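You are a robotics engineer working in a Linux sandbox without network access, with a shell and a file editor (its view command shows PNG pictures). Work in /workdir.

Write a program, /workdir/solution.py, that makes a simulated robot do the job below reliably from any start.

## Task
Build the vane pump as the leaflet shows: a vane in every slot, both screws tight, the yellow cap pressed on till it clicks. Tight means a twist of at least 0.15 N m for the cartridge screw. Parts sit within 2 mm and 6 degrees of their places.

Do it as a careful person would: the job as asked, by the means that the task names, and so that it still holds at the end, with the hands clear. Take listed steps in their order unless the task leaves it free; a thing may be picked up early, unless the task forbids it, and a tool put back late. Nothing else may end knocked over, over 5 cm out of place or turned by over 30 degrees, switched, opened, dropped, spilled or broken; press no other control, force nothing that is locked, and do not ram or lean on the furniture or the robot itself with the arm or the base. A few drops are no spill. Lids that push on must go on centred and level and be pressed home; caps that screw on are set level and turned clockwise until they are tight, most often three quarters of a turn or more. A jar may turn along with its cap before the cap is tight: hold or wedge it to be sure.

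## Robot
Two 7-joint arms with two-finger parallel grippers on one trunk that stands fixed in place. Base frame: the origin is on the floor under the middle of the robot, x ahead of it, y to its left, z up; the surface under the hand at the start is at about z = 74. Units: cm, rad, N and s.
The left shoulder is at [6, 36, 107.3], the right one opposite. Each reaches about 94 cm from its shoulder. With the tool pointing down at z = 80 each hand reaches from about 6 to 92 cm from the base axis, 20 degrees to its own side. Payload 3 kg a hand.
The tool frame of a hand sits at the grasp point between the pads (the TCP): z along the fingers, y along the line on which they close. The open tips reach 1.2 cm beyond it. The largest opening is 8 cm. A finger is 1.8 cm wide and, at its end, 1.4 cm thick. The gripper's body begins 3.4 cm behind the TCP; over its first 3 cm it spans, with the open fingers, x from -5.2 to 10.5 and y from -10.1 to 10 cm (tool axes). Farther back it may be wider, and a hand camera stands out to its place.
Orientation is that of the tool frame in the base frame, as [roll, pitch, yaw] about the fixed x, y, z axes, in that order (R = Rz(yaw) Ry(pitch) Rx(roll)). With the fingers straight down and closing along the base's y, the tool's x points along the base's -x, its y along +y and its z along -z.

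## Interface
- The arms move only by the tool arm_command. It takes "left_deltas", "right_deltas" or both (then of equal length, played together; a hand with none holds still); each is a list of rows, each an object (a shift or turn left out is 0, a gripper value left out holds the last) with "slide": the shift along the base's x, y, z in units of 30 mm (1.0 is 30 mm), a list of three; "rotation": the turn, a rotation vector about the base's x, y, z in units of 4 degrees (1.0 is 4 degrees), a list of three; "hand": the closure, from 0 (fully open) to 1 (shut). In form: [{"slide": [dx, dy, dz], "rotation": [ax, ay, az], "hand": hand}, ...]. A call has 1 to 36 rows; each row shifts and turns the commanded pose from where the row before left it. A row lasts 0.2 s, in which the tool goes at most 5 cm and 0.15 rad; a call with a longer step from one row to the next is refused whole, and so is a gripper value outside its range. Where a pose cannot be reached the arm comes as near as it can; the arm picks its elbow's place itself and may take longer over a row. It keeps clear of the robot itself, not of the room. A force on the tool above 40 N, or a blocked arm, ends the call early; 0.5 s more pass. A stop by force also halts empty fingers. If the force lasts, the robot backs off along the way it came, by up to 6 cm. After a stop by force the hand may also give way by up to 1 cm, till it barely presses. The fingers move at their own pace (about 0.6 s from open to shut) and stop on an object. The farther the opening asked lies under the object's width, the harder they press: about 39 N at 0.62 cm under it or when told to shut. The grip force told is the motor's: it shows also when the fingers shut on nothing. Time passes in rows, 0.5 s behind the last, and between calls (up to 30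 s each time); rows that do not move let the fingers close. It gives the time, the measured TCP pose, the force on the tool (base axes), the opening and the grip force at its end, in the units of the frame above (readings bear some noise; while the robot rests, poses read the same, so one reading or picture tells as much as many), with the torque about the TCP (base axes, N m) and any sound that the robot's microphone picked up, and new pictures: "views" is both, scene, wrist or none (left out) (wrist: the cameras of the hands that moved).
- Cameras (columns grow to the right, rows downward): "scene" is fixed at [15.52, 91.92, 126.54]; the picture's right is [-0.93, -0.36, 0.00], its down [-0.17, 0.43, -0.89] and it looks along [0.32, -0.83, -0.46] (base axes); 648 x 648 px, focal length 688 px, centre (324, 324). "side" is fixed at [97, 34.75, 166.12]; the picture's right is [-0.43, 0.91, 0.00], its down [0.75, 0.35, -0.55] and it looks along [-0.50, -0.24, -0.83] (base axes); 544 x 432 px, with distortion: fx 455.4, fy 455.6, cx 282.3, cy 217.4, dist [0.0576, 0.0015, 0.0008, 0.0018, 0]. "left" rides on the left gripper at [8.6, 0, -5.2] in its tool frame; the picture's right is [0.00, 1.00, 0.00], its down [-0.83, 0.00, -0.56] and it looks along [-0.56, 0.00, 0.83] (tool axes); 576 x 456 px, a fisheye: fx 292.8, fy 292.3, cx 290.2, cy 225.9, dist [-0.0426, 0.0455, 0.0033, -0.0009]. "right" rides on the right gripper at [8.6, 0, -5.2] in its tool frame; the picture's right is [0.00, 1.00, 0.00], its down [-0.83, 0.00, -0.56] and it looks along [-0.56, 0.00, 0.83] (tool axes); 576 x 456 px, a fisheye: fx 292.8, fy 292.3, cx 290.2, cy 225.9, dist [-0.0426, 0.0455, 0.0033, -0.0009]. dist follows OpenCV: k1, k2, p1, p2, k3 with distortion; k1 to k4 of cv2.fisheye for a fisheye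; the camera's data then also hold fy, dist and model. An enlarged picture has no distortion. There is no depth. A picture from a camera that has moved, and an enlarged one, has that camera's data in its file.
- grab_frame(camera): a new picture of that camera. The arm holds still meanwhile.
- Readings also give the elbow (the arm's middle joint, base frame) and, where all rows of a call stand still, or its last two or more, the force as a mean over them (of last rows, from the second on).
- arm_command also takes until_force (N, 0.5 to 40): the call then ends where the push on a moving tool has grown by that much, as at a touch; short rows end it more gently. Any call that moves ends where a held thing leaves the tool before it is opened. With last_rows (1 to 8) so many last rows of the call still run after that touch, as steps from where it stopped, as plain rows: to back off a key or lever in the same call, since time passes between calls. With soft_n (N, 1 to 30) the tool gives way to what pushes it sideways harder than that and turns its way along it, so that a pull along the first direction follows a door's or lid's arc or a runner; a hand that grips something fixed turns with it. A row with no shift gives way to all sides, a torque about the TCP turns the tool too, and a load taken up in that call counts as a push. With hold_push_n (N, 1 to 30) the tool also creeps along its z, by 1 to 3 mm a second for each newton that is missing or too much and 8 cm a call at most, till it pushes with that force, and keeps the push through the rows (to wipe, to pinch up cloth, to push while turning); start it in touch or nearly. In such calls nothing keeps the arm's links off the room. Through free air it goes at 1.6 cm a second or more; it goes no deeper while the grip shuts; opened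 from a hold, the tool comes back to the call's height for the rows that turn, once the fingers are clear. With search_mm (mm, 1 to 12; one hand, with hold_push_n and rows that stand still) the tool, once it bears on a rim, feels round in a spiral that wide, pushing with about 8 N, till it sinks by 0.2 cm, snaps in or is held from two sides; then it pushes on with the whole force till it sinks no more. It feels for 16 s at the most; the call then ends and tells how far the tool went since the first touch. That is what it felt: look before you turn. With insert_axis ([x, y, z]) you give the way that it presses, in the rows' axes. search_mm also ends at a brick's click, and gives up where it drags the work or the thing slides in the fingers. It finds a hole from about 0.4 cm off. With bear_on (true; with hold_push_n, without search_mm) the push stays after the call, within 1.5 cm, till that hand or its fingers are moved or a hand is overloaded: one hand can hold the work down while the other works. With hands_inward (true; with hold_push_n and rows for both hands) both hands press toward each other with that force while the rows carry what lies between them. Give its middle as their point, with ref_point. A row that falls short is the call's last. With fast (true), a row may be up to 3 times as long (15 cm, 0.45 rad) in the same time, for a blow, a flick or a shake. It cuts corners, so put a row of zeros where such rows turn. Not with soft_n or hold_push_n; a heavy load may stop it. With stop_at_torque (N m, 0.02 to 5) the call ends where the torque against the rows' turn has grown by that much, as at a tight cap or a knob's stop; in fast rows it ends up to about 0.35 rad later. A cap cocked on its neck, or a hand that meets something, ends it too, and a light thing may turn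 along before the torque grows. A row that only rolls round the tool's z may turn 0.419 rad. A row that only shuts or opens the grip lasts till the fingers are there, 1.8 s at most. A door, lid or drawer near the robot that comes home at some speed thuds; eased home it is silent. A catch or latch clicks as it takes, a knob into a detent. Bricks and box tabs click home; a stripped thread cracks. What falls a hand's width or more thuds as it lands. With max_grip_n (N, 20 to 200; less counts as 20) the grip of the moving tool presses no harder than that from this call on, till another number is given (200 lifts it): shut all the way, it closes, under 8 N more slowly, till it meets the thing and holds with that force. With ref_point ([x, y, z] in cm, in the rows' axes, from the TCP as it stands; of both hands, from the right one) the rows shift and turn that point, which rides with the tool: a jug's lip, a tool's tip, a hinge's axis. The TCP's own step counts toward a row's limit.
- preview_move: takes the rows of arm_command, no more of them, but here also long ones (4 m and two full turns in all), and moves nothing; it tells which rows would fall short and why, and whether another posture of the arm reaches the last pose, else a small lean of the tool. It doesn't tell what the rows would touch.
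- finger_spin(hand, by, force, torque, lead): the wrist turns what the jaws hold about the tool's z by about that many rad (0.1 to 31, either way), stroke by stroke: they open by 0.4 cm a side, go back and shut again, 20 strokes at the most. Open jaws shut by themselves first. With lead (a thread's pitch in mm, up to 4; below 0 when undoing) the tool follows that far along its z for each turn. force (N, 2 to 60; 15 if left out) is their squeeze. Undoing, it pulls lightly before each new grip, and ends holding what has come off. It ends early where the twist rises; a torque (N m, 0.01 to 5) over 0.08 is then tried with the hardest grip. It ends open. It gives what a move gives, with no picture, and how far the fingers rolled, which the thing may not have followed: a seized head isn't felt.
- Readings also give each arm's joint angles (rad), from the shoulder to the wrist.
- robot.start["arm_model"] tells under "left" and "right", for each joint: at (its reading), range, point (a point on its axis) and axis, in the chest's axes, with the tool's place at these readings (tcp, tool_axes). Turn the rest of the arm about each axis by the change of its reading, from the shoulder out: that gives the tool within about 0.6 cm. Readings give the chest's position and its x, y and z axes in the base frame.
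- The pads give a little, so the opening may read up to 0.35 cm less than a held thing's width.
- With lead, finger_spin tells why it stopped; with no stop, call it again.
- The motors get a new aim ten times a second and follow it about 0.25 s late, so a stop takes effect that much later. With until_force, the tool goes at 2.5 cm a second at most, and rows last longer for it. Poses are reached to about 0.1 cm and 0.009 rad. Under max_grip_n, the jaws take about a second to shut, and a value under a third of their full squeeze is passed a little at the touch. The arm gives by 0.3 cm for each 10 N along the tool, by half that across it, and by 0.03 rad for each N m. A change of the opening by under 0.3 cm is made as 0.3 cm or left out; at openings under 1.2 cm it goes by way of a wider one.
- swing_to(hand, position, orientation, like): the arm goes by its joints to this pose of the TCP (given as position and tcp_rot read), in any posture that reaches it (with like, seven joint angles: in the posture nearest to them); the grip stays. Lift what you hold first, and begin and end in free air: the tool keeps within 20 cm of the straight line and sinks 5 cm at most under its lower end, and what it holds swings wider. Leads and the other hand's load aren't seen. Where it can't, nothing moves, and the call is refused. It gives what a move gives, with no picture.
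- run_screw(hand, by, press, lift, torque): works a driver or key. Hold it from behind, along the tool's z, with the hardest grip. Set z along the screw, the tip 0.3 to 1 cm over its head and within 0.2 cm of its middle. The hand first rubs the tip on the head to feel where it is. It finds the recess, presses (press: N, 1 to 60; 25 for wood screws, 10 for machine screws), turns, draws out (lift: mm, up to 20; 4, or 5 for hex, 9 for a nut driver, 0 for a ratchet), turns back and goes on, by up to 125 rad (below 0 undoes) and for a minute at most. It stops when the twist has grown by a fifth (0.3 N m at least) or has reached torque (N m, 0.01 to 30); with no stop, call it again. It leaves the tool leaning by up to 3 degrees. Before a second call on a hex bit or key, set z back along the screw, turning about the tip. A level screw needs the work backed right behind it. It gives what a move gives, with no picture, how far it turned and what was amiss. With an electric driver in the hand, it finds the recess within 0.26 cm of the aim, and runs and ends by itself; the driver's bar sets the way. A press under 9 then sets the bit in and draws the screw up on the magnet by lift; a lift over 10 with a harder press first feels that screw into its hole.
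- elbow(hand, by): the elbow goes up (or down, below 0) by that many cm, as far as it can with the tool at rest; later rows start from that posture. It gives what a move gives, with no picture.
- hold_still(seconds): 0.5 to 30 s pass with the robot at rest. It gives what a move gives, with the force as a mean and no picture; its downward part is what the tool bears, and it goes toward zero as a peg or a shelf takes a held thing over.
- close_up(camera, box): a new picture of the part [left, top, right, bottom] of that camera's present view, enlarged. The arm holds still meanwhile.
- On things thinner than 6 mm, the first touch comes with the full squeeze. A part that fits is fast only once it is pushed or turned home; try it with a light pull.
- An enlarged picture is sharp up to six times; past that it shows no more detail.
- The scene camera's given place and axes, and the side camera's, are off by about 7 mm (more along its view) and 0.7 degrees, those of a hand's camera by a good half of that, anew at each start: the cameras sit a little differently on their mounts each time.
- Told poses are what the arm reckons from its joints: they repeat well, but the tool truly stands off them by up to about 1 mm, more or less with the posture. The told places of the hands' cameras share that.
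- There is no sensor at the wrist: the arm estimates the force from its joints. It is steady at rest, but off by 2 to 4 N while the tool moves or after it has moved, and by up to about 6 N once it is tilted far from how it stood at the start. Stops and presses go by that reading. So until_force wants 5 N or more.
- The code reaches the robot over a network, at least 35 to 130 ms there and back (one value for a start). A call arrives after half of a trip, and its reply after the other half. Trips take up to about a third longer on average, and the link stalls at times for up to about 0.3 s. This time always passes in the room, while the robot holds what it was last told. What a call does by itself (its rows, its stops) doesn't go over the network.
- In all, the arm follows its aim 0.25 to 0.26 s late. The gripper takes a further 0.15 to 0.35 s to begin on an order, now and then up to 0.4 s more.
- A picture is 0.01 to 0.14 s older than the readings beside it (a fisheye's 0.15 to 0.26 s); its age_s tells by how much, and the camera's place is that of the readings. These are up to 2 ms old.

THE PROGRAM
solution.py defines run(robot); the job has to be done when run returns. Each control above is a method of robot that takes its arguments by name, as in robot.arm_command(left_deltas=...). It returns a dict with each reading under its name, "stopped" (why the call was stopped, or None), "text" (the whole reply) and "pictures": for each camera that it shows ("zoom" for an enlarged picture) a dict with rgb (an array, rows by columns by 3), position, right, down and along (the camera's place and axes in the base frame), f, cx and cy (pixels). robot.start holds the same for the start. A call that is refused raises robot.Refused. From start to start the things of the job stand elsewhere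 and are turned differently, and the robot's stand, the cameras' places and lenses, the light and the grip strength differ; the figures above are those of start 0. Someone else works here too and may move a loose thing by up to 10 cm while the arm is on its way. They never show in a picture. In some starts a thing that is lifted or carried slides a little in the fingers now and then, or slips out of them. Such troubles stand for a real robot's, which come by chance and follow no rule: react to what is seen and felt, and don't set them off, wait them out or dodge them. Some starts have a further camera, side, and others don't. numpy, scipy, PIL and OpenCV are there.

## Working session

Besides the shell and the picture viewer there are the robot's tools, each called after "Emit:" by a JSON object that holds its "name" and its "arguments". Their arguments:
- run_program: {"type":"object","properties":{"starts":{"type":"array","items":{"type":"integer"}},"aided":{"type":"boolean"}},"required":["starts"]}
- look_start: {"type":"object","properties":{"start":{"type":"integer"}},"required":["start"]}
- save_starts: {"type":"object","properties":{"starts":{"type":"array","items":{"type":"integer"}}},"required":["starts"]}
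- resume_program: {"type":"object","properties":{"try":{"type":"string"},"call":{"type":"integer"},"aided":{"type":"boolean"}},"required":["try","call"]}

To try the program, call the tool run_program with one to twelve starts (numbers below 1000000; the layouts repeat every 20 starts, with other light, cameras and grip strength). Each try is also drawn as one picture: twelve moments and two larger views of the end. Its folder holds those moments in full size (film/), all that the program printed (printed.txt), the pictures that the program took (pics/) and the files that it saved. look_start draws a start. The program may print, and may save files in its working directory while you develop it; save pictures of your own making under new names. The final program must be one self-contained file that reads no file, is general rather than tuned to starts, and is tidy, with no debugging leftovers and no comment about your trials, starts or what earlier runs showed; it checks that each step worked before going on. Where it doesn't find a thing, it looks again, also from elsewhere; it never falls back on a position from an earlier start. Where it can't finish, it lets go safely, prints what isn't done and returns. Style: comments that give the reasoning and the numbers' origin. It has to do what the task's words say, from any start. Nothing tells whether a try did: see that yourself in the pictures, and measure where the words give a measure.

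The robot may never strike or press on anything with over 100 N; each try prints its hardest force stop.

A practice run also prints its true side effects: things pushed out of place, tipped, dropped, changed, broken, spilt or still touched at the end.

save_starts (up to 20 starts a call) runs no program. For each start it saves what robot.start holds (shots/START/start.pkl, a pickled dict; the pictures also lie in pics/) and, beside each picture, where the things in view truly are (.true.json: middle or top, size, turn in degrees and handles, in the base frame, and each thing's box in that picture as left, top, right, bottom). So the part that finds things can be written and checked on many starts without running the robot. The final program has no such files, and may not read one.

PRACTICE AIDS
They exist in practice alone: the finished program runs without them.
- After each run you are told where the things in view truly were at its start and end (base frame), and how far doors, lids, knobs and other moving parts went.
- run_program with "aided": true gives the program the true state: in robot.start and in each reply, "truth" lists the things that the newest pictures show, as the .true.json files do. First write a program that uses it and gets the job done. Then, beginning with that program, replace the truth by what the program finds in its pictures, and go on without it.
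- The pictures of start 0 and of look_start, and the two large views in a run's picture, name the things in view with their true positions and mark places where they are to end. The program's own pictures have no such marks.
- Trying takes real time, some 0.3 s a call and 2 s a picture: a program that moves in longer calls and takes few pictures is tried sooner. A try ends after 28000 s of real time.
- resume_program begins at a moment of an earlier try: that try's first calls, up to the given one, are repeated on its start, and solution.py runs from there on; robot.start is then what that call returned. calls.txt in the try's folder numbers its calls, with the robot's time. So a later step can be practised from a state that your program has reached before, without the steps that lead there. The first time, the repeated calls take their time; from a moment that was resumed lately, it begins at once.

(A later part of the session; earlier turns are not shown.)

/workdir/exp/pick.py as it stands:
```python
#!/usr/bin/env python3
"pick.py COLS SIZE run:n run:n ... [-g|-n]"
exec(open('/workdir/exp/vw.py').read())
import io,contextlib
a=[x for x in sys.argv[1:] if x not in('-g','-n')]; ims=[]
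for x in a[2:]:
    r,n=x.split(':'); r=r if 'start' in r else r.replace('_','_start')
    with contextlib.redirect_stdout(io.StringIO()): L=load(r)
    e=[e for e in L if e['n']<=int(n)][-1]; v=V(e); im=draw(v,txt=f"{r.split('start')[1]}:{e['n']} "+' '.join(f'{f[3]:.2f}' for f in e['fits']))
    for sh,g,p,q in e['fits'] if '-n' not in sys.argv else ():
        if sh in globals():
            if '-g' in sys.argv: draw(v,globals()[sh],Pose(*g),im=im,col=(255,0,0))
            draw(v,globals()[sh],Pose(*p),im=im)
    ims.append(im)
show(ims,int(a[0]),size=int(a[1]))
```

```bash
cd /workdir; cat src/75_hunt.py
```

```text
# ---------------------------------------------------------------- looking for a part that isn't where it was

FINE = 0.125                      # cm per cell; a vane on its edge is three cells wide
WARM = ("plate", "bush", "cap", "key")


def overlap(view, part):
    """How well the part's silhouette matches the loose stuff at and round it, 0 to 1."""
    inside = np.zeros(view.stuff.shape, np.uint8)
    for solid in part.kind.solids:
        cv2.fillConvexPoly(inside, cv2.convexHull(view.project(part.pose.out(corners(solid))).astype(np.int32)), 1)
    near = cv2.distanceTransform(1 - inside, cv2.DIST_L2, 3) < 0.4 * view.pixels_per_cm(part.pose.p)
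    return float((view.stuff * inside).sum() / max((np.maximum(view.stuff, inside) * near).sum(), 1))


def cells(eye, grid, points):
    """The (column, row) of a level grid in which points show from the eye."""
    seen = eye + (points - eye) * (eye[2] - grid[0, 0, 2]) / np.maximum(eye[2] - points[:, 2:], 1)
    return np.rint((seen - grid[0, 0])[:, 1::-1] / FINE).astype(np.int32)


def leant(pose, socket):
    """The key with its handle where `pose` has it and its shaft in the socket. A pin's hole has so much
    play that the handle may fall 1 cm aside; under a third of that is the two arms' disagreement."""
    middle = pose.out(9 * UP)
    axis = middle - socket.out(0.9 * UP) if 0.33 < apart(middle, socket.p) < 1.3 else UP
    R = turn(np.cross(pose.R[:, 2], axis / np.linalg.norm(axis))) @ pose.R
    return Pose(middle - 9 * R[:, 2], R)


def fit_disc(view, part, point):
    """The pose of a disc that leans near the point, with x along its level diameter; or None.
    Its rim gives place and lean; its holes then tell the true fit from others of the same outline."""
    shape, rim, poses = part.shape, Shape([arc(*DISCS[part.name], 48)]), []

    def best(shape, poses, count):
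        poses = [refine(view, shape, pose, [0.5, 0.5, 1.5, 0.2, 0.2, 0.2], view.camera().R,
                        (0.3, 0.2, 0.14, 0.08, 0.04)) for pose in poses]
        # The level rims of the pump's own parts are of the same size.
        poses = [pose for pose in poses if 0.1 < pose.lean < 1.3 and len(rim.seen(view, pose)) > 36]
        return sorted(poses, key=lambda pose: -agreement(view, shape, pose))[:count]

    for z, lean in product(np.arange(TABLE, TABLE + 9, 0.8), np.arange(0.15, 1.25, 0.12)):
        poses += search(view, rim, Pose(at_height(point, z), turn([0, lean, 0])), 4.5, np.arange(0, 2 * PI, 0.25), 2)
    poses = [max((pose * standing((0, 0, 0), angle) for angle in np.arange(0, PI, 0.06)),
                 key=lambda pose: agreement(view, shape, pose)) for pose in best(rim, best(rim, poses, 40), 20)]
    for pose in best(shape, best(shape, poses, 3), 1):
        if agreement(view, shape, pose) > 0.68:       # the outline and holes of another disc give up to 0.6
            return pose * standing((0, 0, 0), np.arctan2(-pose.R[2, 0], pose.R[2, 1]))
    return None


class Finder(Bench):

    def bolts(self):
        """The racks' bolts and the holes in the pump's flange, which look like a pin from above."""
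        points = [rack.out([side * (10.35 if index else 9.1), 0, 0])
                  for index, rack in enumerate(self.racks) for side in (-1, 1)]
        points += [self.pump.out([side * 6.35, 0, 0]) for side in (-1, 1)]
        return [(x, y, 0.5, TABLE + 1) for x, y, _ in points]

    def covered(self, view, grid, part):
        """Where on a level grid the known things other than the part show."""
        eye, mask = view.camera().p, np.zeros(grid.shape[:2], np.uint8)
        for x, y, radius, top in self.other_posts(part) + self.bolts():
            if top < eye[2] - 5:
                scale = (eye[2] - grid[0, 0, 2]) / (eye[2] - top)
                ends = cells(eye, grid, np.array([(x, y, grid[0, 0, 2]), (x, y, top)]))
                cv2.line(mask, *ends.tolist(), 1, int(2 * (radius * scale + 0.35) / FINE))
        return mask > 0

    def fit_key(self, views, key, point):
        """The key's pose however it leans: where its silhouette best covers its colours in all the pictures.
        The handle is fitted first, near the point in the first picture; then the shaft is swung round it."""
        grid, eyes = flat_grid(at_height(point, TABLE + 0.5), 18, FINE), [view.camera().p for view in views]
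        pieces = [corners(solid) for solid in key.kind.solids[:2]] + [np.vstack(handle())[:, :3]]
        # The right colour counts 1 and a wrong one -1. Grey on other things says nothing, and a
        # warm tone little, as glare on the handle has it too.
        votes = []
        for view in views:
            grey, warm, orange = (view.sample(view.colours[name], grid) for name in ("grey", "warm", "orange"))
            votes.append([np.minimum(2 * grey - 1, in_sight(view, grid) & ~self.covered(view, grid, key))]
                         + [view.shows(grid) * (2 * orange + 0.6 * warm - 1)] * 2)

        def posed(x):
            R = about_z(x[3]) @ turn([0, x[4], 0]) @ turn([x[5], 0, 0])
            sighted = eyes[0] + (point - eyes[0]) * (eyes[0][2] - x[2]) / (eyes[0] - point)[2]
            return Pose(sighted + [x[0], x[1], 0] - R @ key.centre, R)

        def misfit(x, chosen=(0, 1, 2)):
            pose = posed(x)
            total = 10 * abs(pose.p[2] - TABLE) * (0 in chosen)       # a shaft that doesn't show points down
            for eye, vote in zip(eyes, votes):
                painted = np.zeros(grid.shape[:2], np.uint8)
                for index in chosen:
                    cv2.fillConvexPoly(painted, cv2.convexHull(cells(eye, grid, pose.out(pieces[index]))), 1 + index)
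                total -= sum(vote[index][painted == 1 + index].sum() for index in chosen)
            return total

        bounds = [(-1.5, 1.5), (-1.5, 1.5), (TABLE + 0.7, TABLE + 17), (0, PI), (-1.4, 1.4), (0, PI)]
        x = differential_evolution(misfit, bounds, args=([2],), seed=0, polish=False).x
        x = min((np.append(x[:5], roll) for roll in np.arange(0, 2 * PI, 0.03)), key=misfit)
        play = np.array([0.4, 0.4, 0.8, 0.15, 0.3, 0.2])
        return posed(differential_evolution(misfit, np.c_[x - play, x + play], x0=x, seed=0, polish=False).x)

    def strays(self, view, part):
        """Poses (x along the longer side) of patches that are no known thing, and have about the
        part's size and colour. Nothing but the key is orange, so that shows on other things, too."""
        maps, eye = view.colours, view.camera().p
        grid = flat_grid(at_height(eye, TABLE + 0.5), min(34, 1.2 * (eye[2] - TABLE)), FINE)
        if part.name == "key":
            patches = view.sample(maps["orange"], grid) > 0.5
        else:
            patches = (view.sample(view.stuff, grid) > 0.5) & ~self.covered(view, grid, part)
        patches = (patches & on_map(self.area, grid)).astype(np.uint8)
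        # Thin seams show where two colours meet. Patches cut by the picture's rim can't be judged.
        patches = cv2.morphologyEx(patches, cv2.MORPH_OPEN, np.ones((3, 3), np.uint8))
        unseen = ~in_sight(view, grid)
        unseen[[0, -1]] = unseen[:, [0, -1]] = True
        count, labels, stats, _ = cv2.connectedComponentsWithStats(patches | unseen)
        areas = [cv2.contourArea(cv2.convexHull(rest.out(part.outline())[:, :2].astype(np.float32)))
                 for rest in part.rests()]
        warmth, found = view.sample(maps["warm"] + maps["orange"], grid), []
        for label in range(1, count):
            if max(0.25 * min(areas), 0.6) < stats[label, cv2.CC_STAT_AREA] * FINE ** 2 < 3 * max(areas):
                patch = labels == label
                if not unseen[patch].any() and (warmth[patch].mean() > 0.3) == (part.name in WARM):
                    axis = np.linalg.eigh(np.cov(grid[patch][:, :2].T))[1][:, 1]
                    found.append(standing(at_height(grid[patch].mean(axis=0), TABLE), np.arctan2(axis[1], axis[0])))
        return found

    def sockets(self, name):
        """Where parts of this name can stand in a rack. The key fits the pins' holes, too."""
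        if name == "vane":
            return [rack * Pose(place) for rack in self.racks[1:] for place in VANE_PLACES]
        holes = [self.racks[0] * Pose(place) for place in PIN_PLACES]
        return {"pin": holes, "key": [self.holder] + holes}.get(name, [])

    def floors(self, part, point, within):
        """The heights of what the part could rest on within that distance of a point."""
        loose = [post for other in self.parts if other is not part and not other.racked for post in other.posts()]
        fixed = [post for post in map(tuple, self.posts(without=part)) if post not in loose]
        heights = set()
        for place in [point] + [point + within * heading(angle) for angle in ROUND_ABOUT[::2]]:
            # A loose thing may have been moved, and a ring is hollow: the bench counts there, too.
            for posts in (fixed, fixed + loose):
                under = [top for x, y, radius, top in posts if radius > 0.9 and apart((x, y), place) < radius]
                heights.add(round(max(under, default=TABLE), 2))
        return np.array(sorted(heights))

    def is_twin(self, part, guess):
        """Whether the guess is another part of the same name. One that is sunk into the pump
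        can pass for one that stands on it, up to 1.5 cm aside."""
        loose = [other.middle() for other in self.parts if other is not part and other.name == part.name]
        fitted = [self.pump.out(seat.p) for name, seat in self.fitted if name == part.name and guess.upright]
        return (any(apart(point, guess.middle()) < 0.9 for point in loose)
                or any(apart(point, guess.middle()) < 1.5 for point in fitted))

    def inspect(self, part, point):
        """A close look for the part near this point, in each way that it can rest. What fits from
        above is checked aslant, which tells a hole from a top, and one height from another."""
        arm = self.nearer_arm(point)
        view = self.look_down(arm, point, part.size() + 2.5)
        guesses = [(Part(part.name, standing(at_height(point, floor), part.pose.yaw) * rest), 2.2)
                   for floor in self.floors(part, point, 2.2) for rest in part.rests()]
        guesses += [(Part(part.name, standing(socket.p, (part.pose if part.racked else socket).yaw), racked=True),
                     2.2 if part.name == "key" else 0.7)
                    for socket in self.sockets(part.name) if apart(socket.p, point) < 2.5]
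        fits = []
        for guess, span in guesses:
            start = guess.pose
            guess.pose, merit = locate(view, guess.shape, start, span)
            if guess.shape is KEY_IN_HOLE:
                guess.pose, merit = locate(view, guess.shape, leant(guess.pose, start), 0.4, 0.05)
            covers = overlap(view, guess)
            borne = guess.racked or np.min(abs(self.floors(part, guess.middle(), 0.5) - guess.bottom())) < 0.1
            if merit > GOOD and covers > 0.35 and borne and not self.is_twin(part, guess):
                if part.name == "cap":
                    # Upside down it has the same outline, and its mouth besides. On its rim it looks
                    # alike both ways round, and is taken to be as it was set down.
                    merit += 0.35 * (guess.pose.lean > 2.6)
                    if 1 < guess.pose.lean < 2 and guess.pose.R[:, 2] @ part.pose.R[:, 2] < 0:
                        guess.pose = guess.flipped()
                fits.append((merit + covers, guess))
        if fits:
            likeliest = max(fits, key=lambda fit: fit[0])[1]
            aslant, best = self.look_down(arm, likeliest.middle(), part.size() + 2, 14, aslant=True), 0
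            for score, guess in fits:
                pose, merit = locate(aslant, guess.shape, guess.pose, 0.5, 0.05)
                shift = apart(pose.p, guess.pose.p)
                if merit > GOOD and shift < 0.4 and score + merit - shift > best:
                    best = score + merit - shift
                    part.pose, part.racked, part.known = guess.pose, guess.racked, "exactly"
        return view

    def candidates(self, part, last, stage):
        """Where to look: where it was last, then at strays round that place, then at any on the bench.
        A part that has dropped back into its rack shows as no stray."""
        if stage == 0:
            return [last]
        if stage == 1:
            views = [self.look_down(self.nearer_arm(last), at_height(last, TABLE), 18, 26)]
        else:
            views = self.survey(wider=stage > 2)
        places = [pose.p + 0.5 * UP for view in views for pose in self.strays(view, part)]
        return sorted(places + [part.origin], key=lambda place: apart(place, last))

    def find_leaning(self, part, view, patch):
        """A part that shows as this patch but fits no resting pose leans on something."""
        if part.name == "key":
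            arm, point = self.nearer_arm(patch.p), patch.out(0.5 * UP)
            asides = [side * 7 * heading(arm.azimuth(point) + PI / 2) for side in (-1, 1)]
            views = [view] + [self.look_down(arm, point + aside, 20, 26) for aside in asides]
            part.pose = self.fit_key(views, part, point)
        elif part.name == "rotor":                # it may stand on its rim, where none of its edges shows
            poses = [patch * part.resting(turn([lean, 0, 0])) for lean in (0, PI / 2)]
            part.pose = max(poses, key=lambda pose: overlap(view, Part(part.name, pose)))
        else:
            part.pose = patch * part.rests()[part.name in ("pin", "vane", "bush")]       # these are likelier to lie
        part.racked, part.known = False, "roughly"

    def find_tilted(self, part, point):
        view = self.look_down(self.nearer_arm(point), at_height(point, TABLE + FACE), 8.5)
        pose = fit_disc(view, part, point)
        if pose:
            part.pose, part.known = pose, "roughly"
        return bool(pose)

    def find(self, part):
        last, checked, patches = part.middle(), [], []
        for stage in range(4):
            for point in self.candidates(part, last, stage):
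                if len(checked) > 5 * stage:
                    break
                if part.failures_at(point) > 5 or any(apart(point, other) < 1.5 for other in checked):
                    continue
                checked.append(point)
                view = self.inspect(part, point)
                if part.known:
                    if not part.upright and part.failures_at(point) > 2:
                        part.known = "roughly"
                    return
                patches += [(view, pose) for pose in self.strays(view, part)
                            if apart(pose.p, point) < 1 + part.size() / 2]
            # What lies wholly over the pump shows as no patch.
            if stage and part.name in DISCS and self.find_tilted(part, patches[-1][1].p if patches else self.pump.p):
                return
            if patches and (stage > 1 or part.name == "key"):
                return self.find_leaning(part, *patches[0])
        raise Trouble(f"the {part.name} is nowhere to be seen")

    def find_body(self, shape):
        """Find the pump anew by its red flange. Both ways round it looks alike; the nearer turn is taken."""
        view = self.look_down(self.nearer_arm(self.pump.p) if not self.load else self.load.arm, self.pump.p, 24, 28)
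        top = np.median(shape.edges[0][:, 2]) * UP
        for place in [self.pump.p] + [spot.pose.p for spot in spots(view, ["body"])]:
            view = self.look_down(self.nearer_arm(place) if not self.load else self.load.arm, place + top, 9)
            pose, merit = locate(view, shape, standing(place, self.pump.yaw), 5)
            if merit > GOOD:
                self.pump = pose
                return
        raise Trouble("the pump is nowhere to be seen")
```

```bash
cd /workdir; cat src/78_handle.py; cat src/90_run.py
```

```text
# ---------------------------------------------------------------- taking things and setting them down

TOUCH = 8                         # N; the arm's force reading is off by up to 4 N in a move

# Where to tap round a hole that takes a tip from 0.22 cm off: along the hand's heading and across.
TAPS = [(0, 0), (0.27, 0), (-0.27, 0), (0.13, 0.25), (-0.13, -0.25), (0.13, -0.25), (-0.13, 0.25),
        (0.5, 0), (-0.5, 0), (0, 0)]

Pick = namedtuple("Pick", "cost arm part grip held")
Plan = namedtuple("Plan", "cost pick goal")


def effort(arm, tool):
    """A cost for a pose of the hand: low in the middle of the arm's ranges, infinite beyond them."""
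    if not (tool.lean > PI - 0.9 and arm.reaches(tool) and arm.reaches(tool.raised(9))):
        return np.inf
    azimuth, stretch = arm.azimuth(tool.p), arm.stretch(tool)
    misses = sum(apart(tool.p, pose.p) < 6 and np.trace(tool.R.T @ pose.R) > 2.7 for pose in arm.missed)
    return (0.3 * abs(arm.yaw(tool) - azimuth) + 0.15 * max(stretch - 58, 0, 26 - stretch)
            + 2 * max(-arm.sign * azimuth - 0.8, 0) + 4 * misses)


def tightness(posts, tool, opening, slack=0.0):
    room = room_for(posts, tool, opening)
    return np.inf if room < -slack else 4 * max(0.6 - room, 0)


def hover(tool):
    """From here the camera sees what the hand is to take, past the fingers."""
    return Pose(tool.p + 6.5 * UP - 4 * tool.R[:, 2] * [1, 1, 0], tool.R)


class Handler(Finder):

    # -------- choosing

    def picks(self, part, posts, slack=0.0, askew=0.0):
        """The ways in which a hand can get at the part. With slack, they may seem that much too tight.
        With askew, the jaws come at that angle to it and turn it as they shut."""
        picks, taken = [], part.turned(askew) if askew else part
        for grip in taken.grips():
            if askew:
                x, y, _ = grip.tool.into(part.pose.out(part.outline())).T
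                grip = grip._replace(opening=min(2 * abs(y).max() + 0.6, 8), cost=grip.cost + 3 * abs(askew))
                if abs(x).min() > 0.9 and x.min() * x.max() > 0:
                    continue
            efforts = [effort(arm, grip.tool) if arm.reaches(hover(grip.tool)) else np.inf for arm in self.arms]
            tight = tightness(posts, grip.tool, grip.opening, slack) if min(efforts) < np.inf else np.inf
            if tight == np.inf or room_for(posts, hover(grip.tool), grip.opening) < 0:
                continue
            for arm, cost in zip(self.arms, efforts):
                for side, tool in part.failed:
                    alike = apart(tool.p, grip.tool.p) < 0.5 and abs(tool.R[:, 1] @ grip.tool.R[:, 1]) > 0.9
                    cost += 0.5 * (side == arm.side) + 2.5 * alike
                if cost < np.inf:
                    picks.append(Pick(cost + tight + grip.cost, arm, part, grip, grip.tool.inverse() * taken.pose))
        return picks

    def plan(self, picks, goals, posts, free=0.0):
        """The easiest pick and goal such that the part gets to the goal, or to `free` above it; or None."""
        options = [Plan(pick.cost + effort(pick.arm, goal * pick.held.inverse()), pick, goal)
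                   for pick in picks for goal in goals]
        best = None
        for cost, pick, goal in sorted(options, key=lambda option: option.cost):
            if cost >= (best.cost if best else np.inf):
                break
            cost += tightness(posts, (goal * pick.held.inverse()).raised(free), let_go_at(pick.grip.width))
            if cost < (best.cost if best else np.inf):
                best = Plan(cost, pick, goal)
        return best

    def perches(self, part, R, posts):
        """Poses in which the part can be left in orientation R, turned any way: the best places first."""
        rest = part.resting(R)
        size = Part(part.name, rest).size()
        if part.name == "key" and rest.lean < 0.4:
            places, rest = [socket.p for socket in self.sockets("key")], Pose()
        else:
            # Open ground, well in from the bench's edges, near the pump, in reach of both arms.
            room = cv2.distanceTransform(self.area.astype(np.uint8), cv2.DIST_L2, 3)[::12, ::12] * CELL
            places, room = MAP[::12, ::12][room > size + 2], room[room > size + 2]
            gaps = np.hypot(places[:, :1] - posts[:, 0], places[:, 1:2] - posts[:, 1]) - posts[:, 2]
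            free = (gaps + 4 * (posts[:, 3] < TABLE + 3)).min(axis=1)       # the palm passes over low things
            merit = (np.minimum(np.minimum(free, room + 5), 12)
                     - 0.12 * np.linalg.norm(places - self.pump.p, axis=1) - 0.3 * np.maximum(42 - places[:, 0], 0)
                     - 0.3 * np.maximum(np.hypot(places[:, 0] - 6, abs(places[:, 1]) + 36) - 72, 0))
            clear = gaps.min(axis=1) > size + 1
            places = places[clear][np.argsort(-merit[clear])[:60]]
        return [[standing(place, yaw) * rest for yaw in np.arange(0, 2 * PI, PI / 4)] for place in places]

    def ways_up(self, part, posts):
        """(picks, orientation) for each way of turning a fallen part toward upright on the bench."""
        likes = [Part(part.name, pose, known=part.known, failed=part.failed) for pose in part.likenesses()]
        for rank in (0, 1):
            for like in likes:
                R = like.stood_up()[rank]
                goal = standing(TABLE * UP) * like.resting(R).raised(RACKED["key"][1] * (part.name == "key"))
                picks = [pick for pick in self.picks(like, posts)
                         if room_for(posts[:0], goal * pick.held.inverse(), 0) > 0
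                         and (goal * pick.held.inverse()).lean > PI - 0.9]
                if picks:
                    yield picks, R

    def cost_from(self, part, goals, posts, free):
        """The cost of the next move of a part that has been left in this pose."""
        if part.ready:
            part.pose = standing(part.pose.p, part.pose.yaw) if part.upright else part.pose
            plan = self.plan(self.picks(part, posts), goals[::len(goals) // 8 or 1], posts, free)
            return plan.cost if plan else np.inf
        return min((pick.cost for picks, _ in self.ways_up(part, posts) for pick in picks), default=np.inf)

    def ways_out(self, part, posts):
        """(picks, orientation) for moving a part on the bench, from the most useful way to the last resort."""
        if not part.ready and (part.known == "exactly" or part.name in DISCS):
            yield from self.ways_up(part, posts)
        yield self.picks(part, posts), part.pose.R
        for slack in (0, 0.5):
            angles = (0, 0.3, -0.3, 0.6, -0.6) if part.name in ACROSS and not part.racked else (0,)
            yield [pick for askew in angles for pick in self.picks(part, posts, slack, askew)], part.pose.R

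    def plan_relay(self, part, goals, free):
        """A pick and a place to leave the part that bring it nearer to a goal: stood up if it has fallen
        over, else as it is, where it is easier to get at or where the other hand can take it."""
        posts = self.posts(without=part)
        unsure = part.known == "roughly" or part.pose.lean > 2.6
        for picks, R in self.ways_out(part, posts):
            found = []
            for poses in self.perches(part, R, posts) if picks else ():
                plans = sorted(filter(None, (self.plan(picks, [pose], posts) for pose in poses)),
                               key=lambda plan: plan.cost)
                for plan in plans[:1 if part.upright and not part.shape.period else None]:
                    left = Part(part.name, plan.goal, known="exactly")
                    cost = 0 if unsure else self.cost_from(left, goals, posts, free)
                    found += [plan._replace(cost=plan.cost + cost)] * int(cost < np.inf)
                if len(found) > 5:
                    break
            if found:
                return min(found, key=lambda plan: plan.cost)
        part.known = None
        part.failed.append((None, Pose(part.middle())))
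        raise Trouble(f"no hand gets at the {part.name}")

    # -------- taking

    def take(self, pick):
        """Grip the part and lift it."""
        arm, part, grip = pick.arm, pick.part, pick.grip
        rough, opening, tool = part.known == "roughly", grip.opening, grip.tool
        part.known = None
        part.failed.append((arm.side, grip.tool))
        self.travel(arm, hover(grip.tool), opening)
        if not rough:
            pose, merit = locate(arm.look(part.middle(), part.size() + 1), part.shape, part.pose, 0.8, 0.1)
            if merit < GOOD:
                raise Trouble(f"the {part.name} isn't where it was seen")
            tool = pose * part.pose.inverse() * tool
        part.pose = tool * pick.held
        part.origin = part.middle()
        arm.move(tool.raised(3.5))
        # What is thin and lies flat is reached only with the tips right down, so they feel for the floor.
        feel = rough or tool.out(hand_points(opening)[0])[:, 2].min() < part.bottom() + 0.12
        above = tool.raised(0.5 * feel)
        if arm.move(above, step=0.5, until_force=TOUCH):
            arm.settle(above, 0.06)
            if feel and not arm.move(tool.raised(-0.7), step=0.15, until_force=TOUCH - 2):
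                part.pose = part.pose.raised(arm.pose().p[2] + 0.06 - tool.p[2])
        elif not rough and arm.aim.p[2] > above.p[2] + 0.25:
            raise Trouble(f"the fingers met something at the {part.name}")
        if feel:
            arm.move(arm.aim.raised(0.07))
        held = arm.pose().inverse() * part.pose
        held.p[1] = pick.held.p[1]                # shutting pushes it to the middle
        width = arm.set_jaws(0)
        sure = opening < grip.width + 1.21
        fits = abs(width - grip.width) < 0.25 if sure else 0.15 < width < opening - 0.3
        if fits and part.upright and not rough and part.size() > 2:
            # Had someone moved a large part meanwhile, the jaws could read the same on it.
            view = arm.look(part.middle(), part.size() + 1)
            fits = height_of(view, part.shape, arm.pose() * held, np.arange(-0.2, 0.25, 0.1))[1] > 0.33
        if not fits:
            arm.set_jaws(opening)
            raise Trouble(f"the jaws didn't close on the {part.name} as they should")
        self.parts.remove(part)
        self.load = Load(arm, part, held, width)
        if not arm.move(arm.aim.raised(4), step=1.0, until_force=25):
            if arm.set_jaws(0) > 0.1:             # fast to the bench, whatever it is
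                self.let_go()
            raise Trouble(f"the {part.name} didn't come up")
        part.failed.clear()
        part.racked = False

    def measure_hold(self):
        """Look at the part in the fingers and allow for how it has slid in them. Returns whether it shows."""
        arm, part, held, _ = self.load
        part.pose = arm.pose() * held
        if part.name == "key":
            # Side forces on its tip swing it between the pads. Tip and handle together show by how much.
            view = arm.look(part.pose.out(4.5 * UP), 6.2)
            poses = [refine(view, part.shape, part.pose.raised(rise), [0.2, 0.05, 0.2, 0.005, 0.02, 0.005],
                            view.tool.R, (0.2, 0.14, 0.08, 0.04)) for rise in (0, -0.3, -0.6, 0.3)]
            merit, pose = max(((agreement(view, part.shape, pose), pose) for pose in poses), key=lambda fit: fit[0])
        else:
            view = arm.look(part.middle(), part.size() + 1.2)
            rise, merit = height_of(view, part.shape, part.pose, np.arange(-0.9, 0.85, 0.05))
            pose = part.pose.raised(rise if abs(rise) > 0.17 else 0)
        if merit > GOOD:
            self.load = self.load._replace(held=view.tool.inverse() * pose)
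        return merit > GOOD

    def check_hold(self):
        if self.load.arm.read("opening") < 0.1:
            raise Trouble(f"the {self.load.part.name} has slipped out")
        if not self.measure_hold():
            raise Trouble(f"the {self.load.part.name} has shifted in the fingers")

    def fetch(self, part, goals, free=0.0):
        """Take the part so that it can go to one of the goals, and return that goal."""
        for _ in range(6):
            if not part.known:
                self.find(part)
            posts = self.posts(without=part)
            plan = part.ready and self.plan(self.picks(part, posts), goals, posts, free)
            _, pick, goal = plan or self.plan_relay(part, goals, free)
            part.pose = pick.part.pose
            self.take(pick._replace(part=part))
            if plan:
                return goal
            self.set_down(goal)
        raise Trouble(f"the {part.name} can't be brought into a good grip")

    # -------- setting down

    def let_go(self):
        """Open the jaws and draw the hand back. The part has to be looked at before it is taken again."""
        arm, part, held, width = self.load
        part.pose, part.known = arm.pose() * held, None
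        arm.set_jaws(let_go_at(width))
        self.parts.append(part)
        self.load = None
        back = Pose(arm.aim.p - 3 * arm.aim.R[:, 2], arm.aim.R)
        arm.move(back, back.raised(3), step=1.5)

    def lower(self, tool, entry, lift):
        """Lower the load into something that fits it closely from `entry` over the tool's pose on,
        and down to `lift` over it. Returns whether it went in."""
        arm, part, held, _ = self.load

        def caught(height):
            return arm.read("opening") > 0.1 and arm.pose().p[2] > tool.p[2] + height + 0.25

        # Screw and key would swing in the fingers rather than slide along, so they are tapped round the hole.
        for count, (ahead, aside) in enumerate(TAPS if part.name in PRONE else TAPS[:1]):
            shift = about_z(arm.yaw(tool)) @ [ahead, aside, 0]
            start = Pose(tool.p + shift, tool.R).raised(entry + 0.4)
            if count:
                arm.move(Pose(at_height(arm.aim.p, start.p[2]), start.R))
            if not arm.move(start, step=0.5, until_force=TOUCH):
                return False
            arm.settle(start, point=held.p)
            end = start.raised(lift - entry - 0.4 - 0.15 * (lift == 0))
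            if not arm.move(end, step=0.25, until_force=TOUCH) and not self.readings["stopped"]:
                arm.missed.append(end)
                return False
            if not caught(entry - 0.6):
                break
        # A firm push gets it past the chamfers; failing that, the hand feels round for the hole.
        if caught(lift):
            arm.move(end, step=0.25, until_force=2 * TOUCH)
        if caught(lift):
            arm.move(Pose(at_height(end.p, arm.aim.p[2] + 0.2), end.R))
            arm.play([{}] * 3, hold_push_n=10, search_mm=4, insert_axis=[0, 0, -1])
            arm.aim = arm.pose()
        return arm.read("opening") > 0.1 and not caught(lift)

    def set_down(self, goal):
        arm, part, held, _ = self.load
        tool = goal * held.inverse()
        part.racked = part.name == "key" and goal.lean < 0.4
        if part.racked:
            entry = (HOLDER_TOP if apart(goal.p, self.holder.p) < 1 else PIN_RACK_TOP) - RACKED["key"][1]
            self.travel(arm, tool.raised(entry + 2))
            if held.lean > PI - 0.3:              # held by its shaft, it is known better from how it lay
                self.measure_hold()
            tool = goal * self.load.held.inverse()
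            if not self.lower(tool, entry, 0) and arm.pose().p[2] > tool.p[2] + entry - 1.0:
                raise Trouble("the key doesn't go into the hole")
        else:
            self.travel(arm, tool.raised(4))
            # A narrow part topples from the least drop, so it is lowered till it touches.
            if arm.move(tool.raised(0.4), step=0.5, until_force=TOUCH):
                arm.move(tool.raised(-1.5), step=0.15, until_force=TOUCH - 2)
            if goal.lean > 0.4:                   # the tips may be on the bench, where they can't open
                arm.move(arm.aim.raised(0.1))
        self.let_go()

    def plan_with_load(self, goals):
        arm, part, held, width = self.load
        plan = self.plan([Pick(0, arm, part, Grip(None, width, None, 0), held)], goals, self.posts(), 0.1)
        return plan and plan.goal

    def free_hands(self):
        """After a mishap: note a part that has slipped out, or put down one that is still held."""
        if self.load and self.load.arm.set_jaws(0) < 0.1:
            arm, part, held, _ = self.load
            part.pose = standing(at_height((arm.pose() * held).p, TABLE)) * part.rests()[0]
            part.racked, part.known = False, None
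            self.parts.append(part)
            self.load = None
        for arm in self.arms:
            if arm.aim.p[2] < TABLE + 12:
                arm.move(arm.aim.raised(6), step=1.5)
        if self.load:
            arm, part, held, _ = self.load
            for rest in part.rests() + [Pose()] * (part.name == "key"):
                for poses in self.perches(part, rest.R, self.posts()):
                    goal = self.plan_with_load(poses)
                    if goal:
                        return self.set_down(goal)
            raise Trouble(f"there is no place to put the {part.name}")


def run(robot):
    job = Job(robot)
    steps = job.steps()
    while steps and job.persist(*steps[0][1:]):
        steps.pop(0)
    job.finish()
    print("not done: " + ", ".join(step[0] for step in steps) if steps else "the pump is built")
```

```bash
cd /workdir; cat exp/lodge.py; cat mk.py; for s in 2 7 9 10 13 16 18; do echo "== $s"; grep -n "seated vane\|once more\|LODGE\|lodge" runs/044_start$s/out.txt | head -60 | cut -c1-150; done | head -220
```

```text
# parts let go where they first catch, slightly off their seats, to practise the recovery
hook(Job,'find_lodged',lambda r,j,a,p,s: out(' lodged',p.name,r and fp((j.pump*s).inverse()*r)))
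N={'pin':1,'ring':1,'rotor':1,'vane':2,'plate':1,'bush':2,'screw':1,'cap':1}; RNG=[None]
OFF={'pin':(.15,.35),'ring':(.15,.35),'rotor':(.15,.35),'vane':(.15,.35),'plate':(.15,.35),'bush':(.18,.45),'screw':(.2,.4),'cap':(.25,.6)}
_lower=Job.lower
def lower(j,tool,entry,lift):
    arm,part,held,w=j.load; RNG[0]=r=RNG[0] or np.random.default_rng(int(abs(j.pump.p[0]*1e4)))
    if N.get(part.name,0)<=0 or apart(tool.p,j.pump.p)>6: return _lower(j,tool,entry,lift)
    N[part.name]-=1
    off=r.uniform(*OFF[part.name])*heading(r.uniform(0,2*PI)); yaw=r.uniform(-.15,.15)*(part.name in('rotor','plate','ring','vane'))
    piv=standing((tool*held).p); t=Pose(off)*piv*standing((0,0,0),yaw)*piv.inverse()*tool
    arm.move(t.raised(entry+.4),step=.5,until_force=TOUCH); arm.move(t.raised(lift),step=.25,until_force=TOUCH-1)
    out('DROP',part.name,off,round(yaw,2),'high %.2f'%(arm.pose().p[2]-tool.p[2])); return True
Job.lower=lower
TRIES=6
def EXPERIMENT(job):
    S=job.steps()
    for i in (0,1,2,3,4,5,6,15,16,17,20):
        st=S[i]; snap(job,i); out(f'=== step {i}',st[0],f"sim {job.readings['time_s']} real {time.time()-T0:.0f}")
        if not job.persist(*st[1:]):
            out('GAVE UP'); print('GAVE UP',i,st[0]); break
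    out('=== END',f"sim {job.readings['time_s']} real {time.time()-T0:.0f}")
#!/usr/bin/env python3
"mk.py [-r RUN STEP] [-e exp/file.py] [-l LAST] | --final : builds solution.py"
import sys,glob,pickle,base64,zlib
a=sys.argv[1:]; s=''.join(open(f).read() for f in sorted(glob.glob('/workdir/src/[0-9]*.py')))
if '--final' not in a:
    s+=open('/workdir/exp/dev.py').read()
    if '-r' in a:
        i=a.index('-r'); b=pickle.load(open(f'/workdir/runs/{a[i+1]}/states.pkl','rb'))[int(a[i+2])]
        s+=f'RESUME={base64.b64encode(b)!r}\n'; print('resume try',a[i+1],'call',pickle.loads(zlib.decompress(b))['call'])
    if '-l' in a: s+=f"LAST={a[a.index('-l')+1]}\n"
    if '-e' in a: s+=open(a[a.index('-e')+1]).read()
compile(s,'solution.py','exec'); open('/workdir/solution.py','w').write(s)
== 2
169:[144]  lodged pin None
361:[307]  lodged ring None
486:[432]  seated vane False
498:[446]  seated vane False
517:[452]  lodged vane [-0.32  0.25  2.25] y0.5 l0.0
526:[462]  seated vane True
529:[465]  seated vane True
554:[490]  seated vane True
611:[550]  lodged plate None
757:[701]  lodged plate [-0.01 -0.04  0.3 ] y-0.3 l0.0
895:[828]  lodged bush [-0.44 -0.17  1.5 ] y2.9 l0.0
1005:[919]  lodged screw [ 0.08 -0.06  0.3 ] y-0.0 l0.0
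== 7
264:[239]  seated vane True
343:[287]  seated vane True
394:[341]  lodged plate [ 0.02 -0.05  0.6 ] y-0.2 l0.0
466:[416]  lodged plate None
565:[546]  lodged plate None
664:[676]  lodged plate None
763:[806]  lodged plate None
== 9
163:[138]  lodged pin None
343:[303]  seated vane True
370:[330]  seated vane True
422:[385]  lodged plate None
669:[640]  lodged plate None
== 10
241:[220]  seated vane True
266:[245]  seated vane True
321:[303]  lodged plate [ 0.07 -0.    0.45] y-0.0 l0.0
== 13
165:[140]  lodged pin None
323:[272]  lodged ring None
448:[391]  seated vane True
476:[421]  seated vane False
482:[427]  seated vane True
487:[433]  seated vane True
542:[491]  lodged plate None
== 16
222:[192]  lodged ring [-0.02 -0.17  2.7 ] y-5.8 l0.0
322:[290]  seated vane True
349:[319]  seated vane False
359:[331]  seated vane False
378:[337]  lodged vane None
437:[387]  seated vane True
515:[467]  lodged plate None
== 18
258:[227]  lodged ring [0.22 0.22 2.7 ] y-5.1 l0.0
355:[321]  seated vane True
386:[354]  seated vane False
398:[368]  seated vane False
417:[374]  lodged vane [-0.24 -0.3   2.25] y7.2 l0.0
428:[387]  seated vane True
431:[390]  seated vane True
483:[445]  lodged plate None
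578:[571]  lodged plate None
673:[697]  lodged plate None
768:[823]  lodged plate None
863:[949]  lodged plate None
```

```bash
cd /workdir; timeout 200 python3 exp/pick.py 4 400 044_2:462 044_2:465 044_2:490 044_7:239 044_7:287 044_9:303 044_9:330 044_10:220 044_10:245 044_13:391 044_13:427 044_16:290 044_16:387 044_18:321 044_18:387 044_18:390 -n
```

```text
(no output)
```

View /workdir/m1.png

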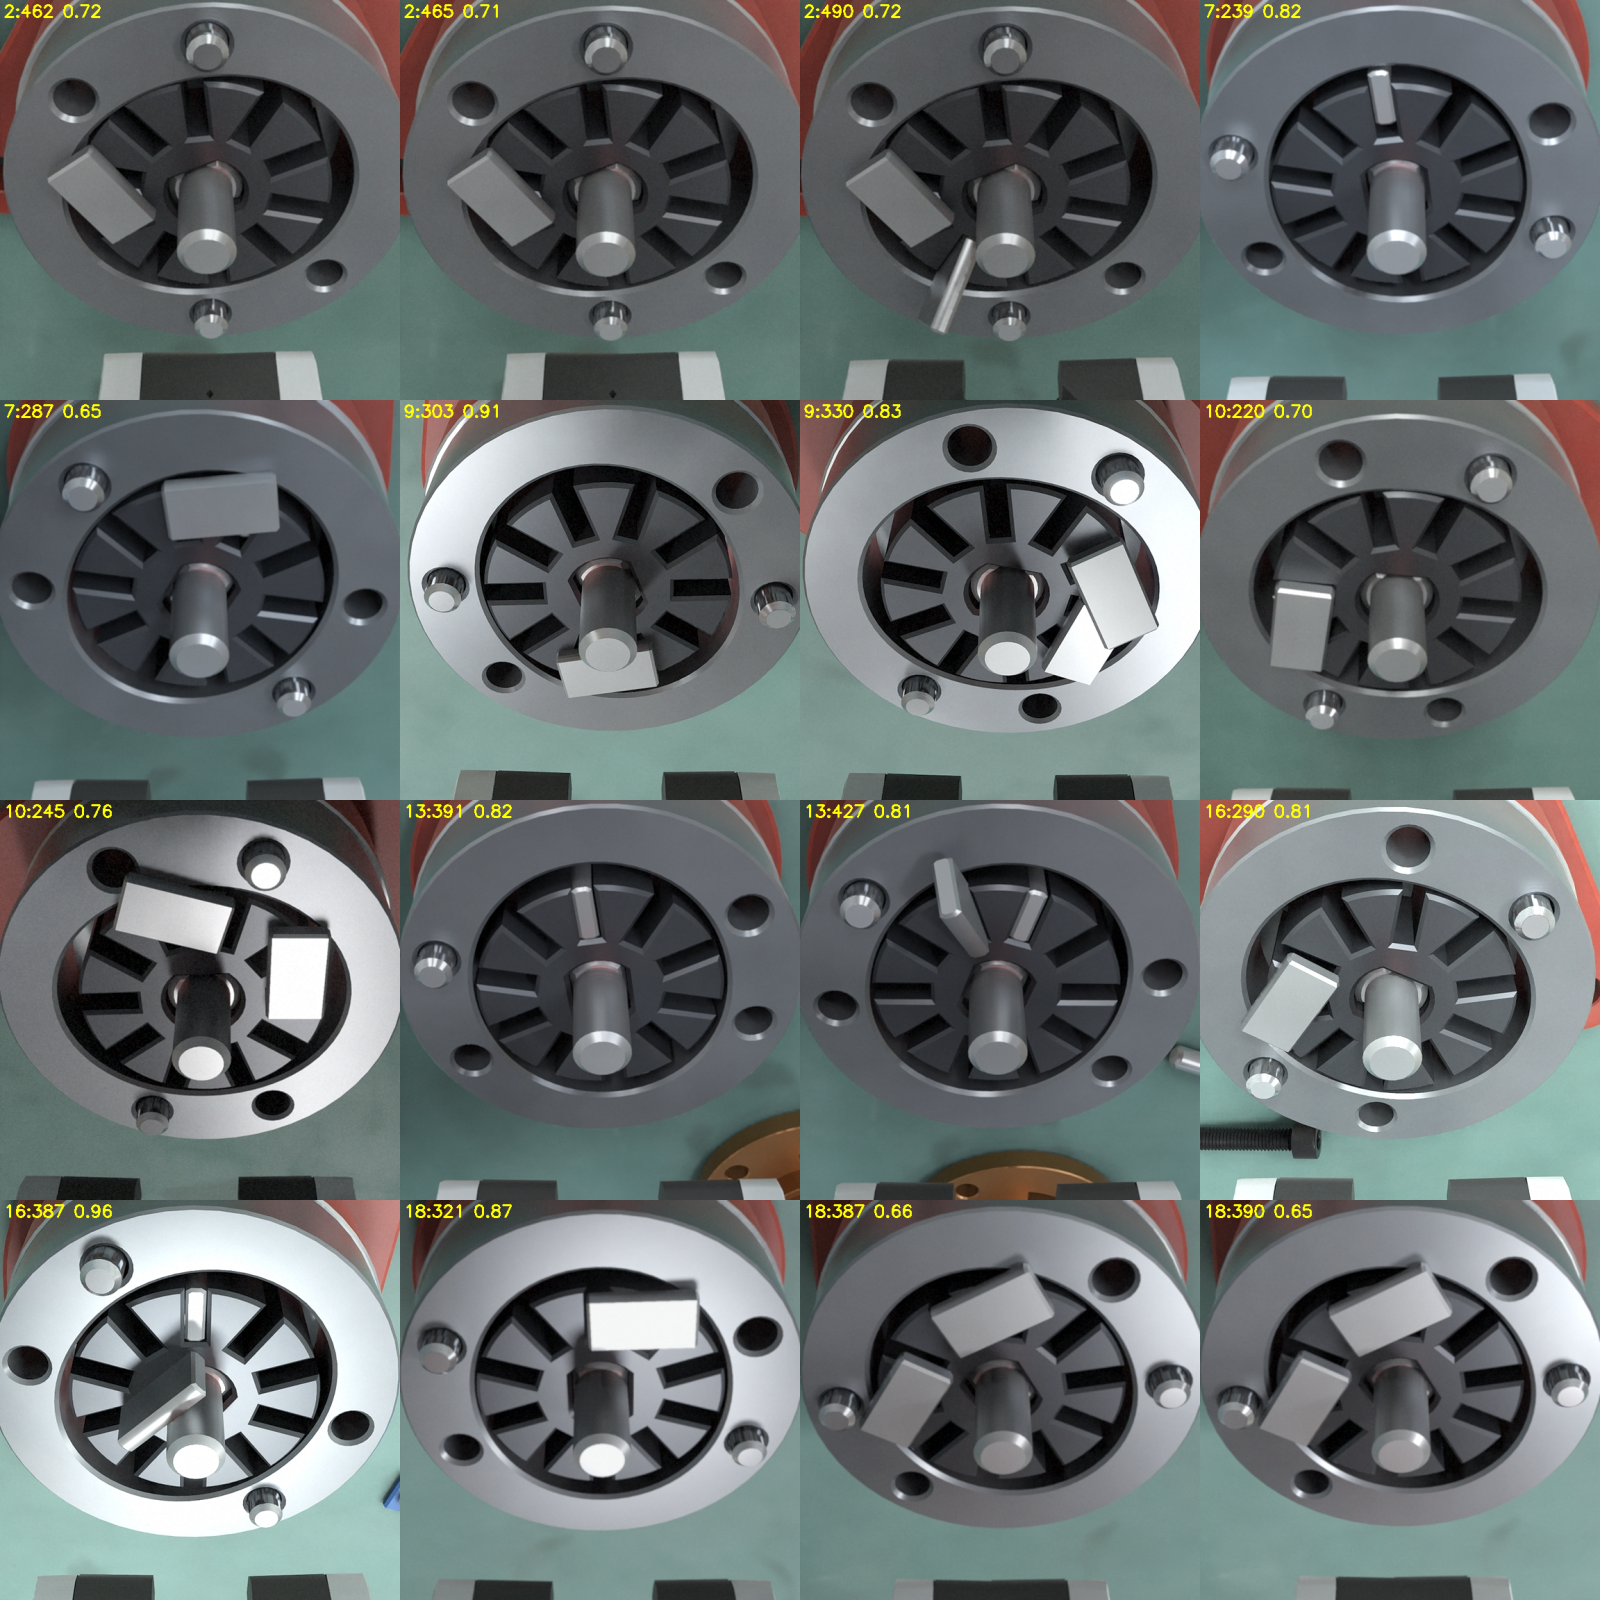

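```bash
cd /workdir; ls runs | grep -v json | awk -F_ '{print $1}' | sort | uniq -c | tail -16; sed -n 1,80p exp/dev.py | cut -c1-200
```

```text
      8 029
      6 030
      2 031
      1 032
     12 033
      6 034
      6 035
     12 036
      3 037
      3 038
     12 039
     12 040
     12 041
     12 042
      1 043
     12 044


# ======== development hooks
import pickle, time, base64, traceback, zlib
np.set_printoptions(precision=2,suppress=True,linewidth=200)
_print=print
def print(*a,**k):
    if not str(a[0]).startswith('once more'): _print(*a,**k)
LOG=[]; NC=[0]; T0=time.time()
def out(*a): print(f'[{NC[0]}]',*a,file=open('out.txt','a'))
class Spy:
    def __init__(s,r): s._r=r; s.start=r.start; s.Refused=r.Refused
    def __getattr__(s,n):
        f=getattr(s._r,n)
        def g(**k):
            NC[0]+=1; r=f(**k)
            if 'truth' in r: TRUTH[:]=r['truth']['things'] if isinstance(r['truth'],dict) else r['truth']
            return r
        return g
TRUTH=[]
def fp(p): return f"{p.p} y{np.degrees(p.yaw):.1f} l{np.degrees(p.lean):.1f}"
def hook(owner,name,after):
    f=owner[name] if isinstance(owner,dict) else getattr(owner,name)
    def g(*a,**k):
        r=f(*a,**k); after(r,*a,**k); return r
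    owner.__setitem__(name,g) if isinstance(owner,dict) else setattr(owner,name,g)
def _call(r,a,control,**k):
    if control in('close_up','grab_frame') or control=='hold_still' and k['seconds']==.5: return
    p=a.pose(); rows=k.get(a.side+'_deltas',[])
    opt={x:y for x,y in k.items() if not x.endswith('_deltas')}
    ex=[x for x in r['text'].split('\n') if not x.startswith(('left','right','chest','time_s','stopped','stops so far'))]
    out(f"   {a.side[0]} {control[:4]} n{len(rows)} {opt or ''} t={r['time_s']} p={p.p} e={p.p-a.aim.p} r={np.round(1000*turn_between(a.aim.R,p.R)).astype(int)} F={a.read('ft_force')} Tz={a.read('ft_t
def _view(v,a,pic):
    v.n=NC[0]; LOG.append(dict(n=NC[0],tag='',h=a.side,pose=(v.tool.p,v.tool.R),pic={k:x for k,x in pic.items() if k!='rgb'},open=v.opening,mount=a.mount.copy(),fits=[]))
    v.log=LOG[-1]
def sname(sh): return next((k for k,x in globals().items() if x is sh),'?')
def _loc(r,v,sh,g,*a,**k):
    v.log['fits'].append((sname(sh),(g.p,g.R),(r[0].p,r[0].R),r[1])); out(f" locate#{v.n} {sname(sh)} {fp(r[0])} d={r[0].p-g.p} q={r[1]:.2f}")
def _hgt(r,v,sh,g,hs):
    p=g.raised(r[0]); v.log['fits'].append((sname(sh),(g.p,g.R),(p.p,p.R),r[1])); out(f" height#{v.n} {sname(sh)} rise={r[0]:.2f} q={r[1]:.2f}")
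def _guess(r,v,part,q,c): out(f"  guess#{v.n} {part.name} racked={part.racked} mid={part.middle()} lean={np.degrees(part.pose.lean):.0f} q={q:.2f} cover={c:.2f}")
hook(Arm,'call',_call); hook(Arm,'view',_view); hook(globals(),'locate',_loc); hook(globals(),'height_of',_hgt); hook(globals(),'overlap',lambda r,v,p: _guess(0,v,p,0,r))
hook(Job,'strays',lambda r,j,v,p: out(f' strays#{v.n}',[tuple(np.round(x.p[:2],1).tolist()) for x in r]))
hook(Job,'find',lambda r,j,p: out(' found',p.name,p.known,'racked' if p.racked else '',fp(p.pose)))
hook(Job,'is_seated',lambda r,j,a,n,s: out(' seated',n,r))
hook(Job,'measure_hold',lambda r,j: j.load.part.name=='key' and out(' key hold',r,j.load.held.p,round(float(np.arcsin(j.load.held.R[0,2])),3)))
def before(owner,name,f):
    g=getattr(owner,name)
    def h(*a,**k): f(*a,**k); return g(*a,**k)
    setattr(owner,name,h)
def tl(t): return np.arcsin(t.R[2,0])
before(Job,'take',lambda j,p: out(' take',p.part.name,p.part.known,p.arm.side,f"cost {p.cost:.1f} yaw {p.arm.yaw(p.grip.tool):.2f} tilt {tl(p.grip.tool):.2f} w {p.grip.width:.2f}"))
before(Job,'set_down',lambda j,g: out(' set_down',fp(g),f"tilt {tl(g*j.load.held.inverse()):.2f}"))
hook(globals(),'fit_mount',lambda r,vs,*a: out(' mount',np.round(vs[0].mount[:3],2),np.round(1000*vs[0].mount[3:]),fp(r[0]),round(r[1],3)))
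hook(globals(),'sort_out',lambda r,*a: out(' stock',' '.join(f"{s.kind}({s.pose.p[0]:.1f},{s.pose.p[1]:.1f}){s.score:.2f}" for s in r)))
hook(globals(),'find_leaflet',lambda r,*a: out(' leaflet',r and fp(r)))
_ti=Trouble.__init__
def _t(s,*a): _ti(s,*a); out('TROUBLE',*a)
Trouble.__init__=_t
def pk(x):
    if isinstance(x,Pose): return ('Pose',x.p,x.R)
    if isinstance(x,Part): return ('Part',{k:pk(v) for k,v in x.__dict__.items() if k!='kind'})
    if isinstance(x,(list,tuple)): return ('L' if isinstance(x,list) else 'T',[pk(v) for v in x])
    return ('V',x)
def up(x):
    if x[0]=='Pose': return Pose(x[1],x[2])
    if x[0]=='Part':
        p=Part.__new__(Part); p.__dict__.update({k:up(v) for k,v in x[1].items()}); p.kind=KINDS[p.name]; p.__dict__.setdefault('origin',p.middle()); return p
    if x[0]=='Spot': return Spot(*[up(v) for v in x[1]])
    if x[0] in'LT': return (list if x[0]=='L' else tuple)(up(v) for v in x[1])
    return x[1]
STATES={}
def snap(job,i):
    d={k:pk(v) for k,v in job.__dict__.items() if k not in('readings','arms','views','load')}
    STATES[i]=pickle.dumps(dict(call=NC[0],i=i,job=d,readings={k:v for k,v in job.readings.items() if k not in('pictures','truth')},arms=[(a.mount.copy(),a.aim.p,a.aim.R,a.lens and {**a.lens,'rgb':a.l
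def restore(robot,blob):
    S=pickle.loads(zlib.decompress(base64.b64decode(blob))); robot.start={**S['readings'],**{k:v for k,v in robot.start.items() if k.startswith(('left_','right_'))}}
    job=Job(robot); job.__dict__.update({k:up(v) for k,v in S['job'].items()}); NC[0]=S['call']
    for a,(m,p,R,l) in zip(job.arms,S['arms']): a.mount[:]=m; a.aim=Pose(p,R); a.lens=l and {**l,'rgb':np.zeros(l['rgb'],np.uint8)}
    return job,S['i']
```

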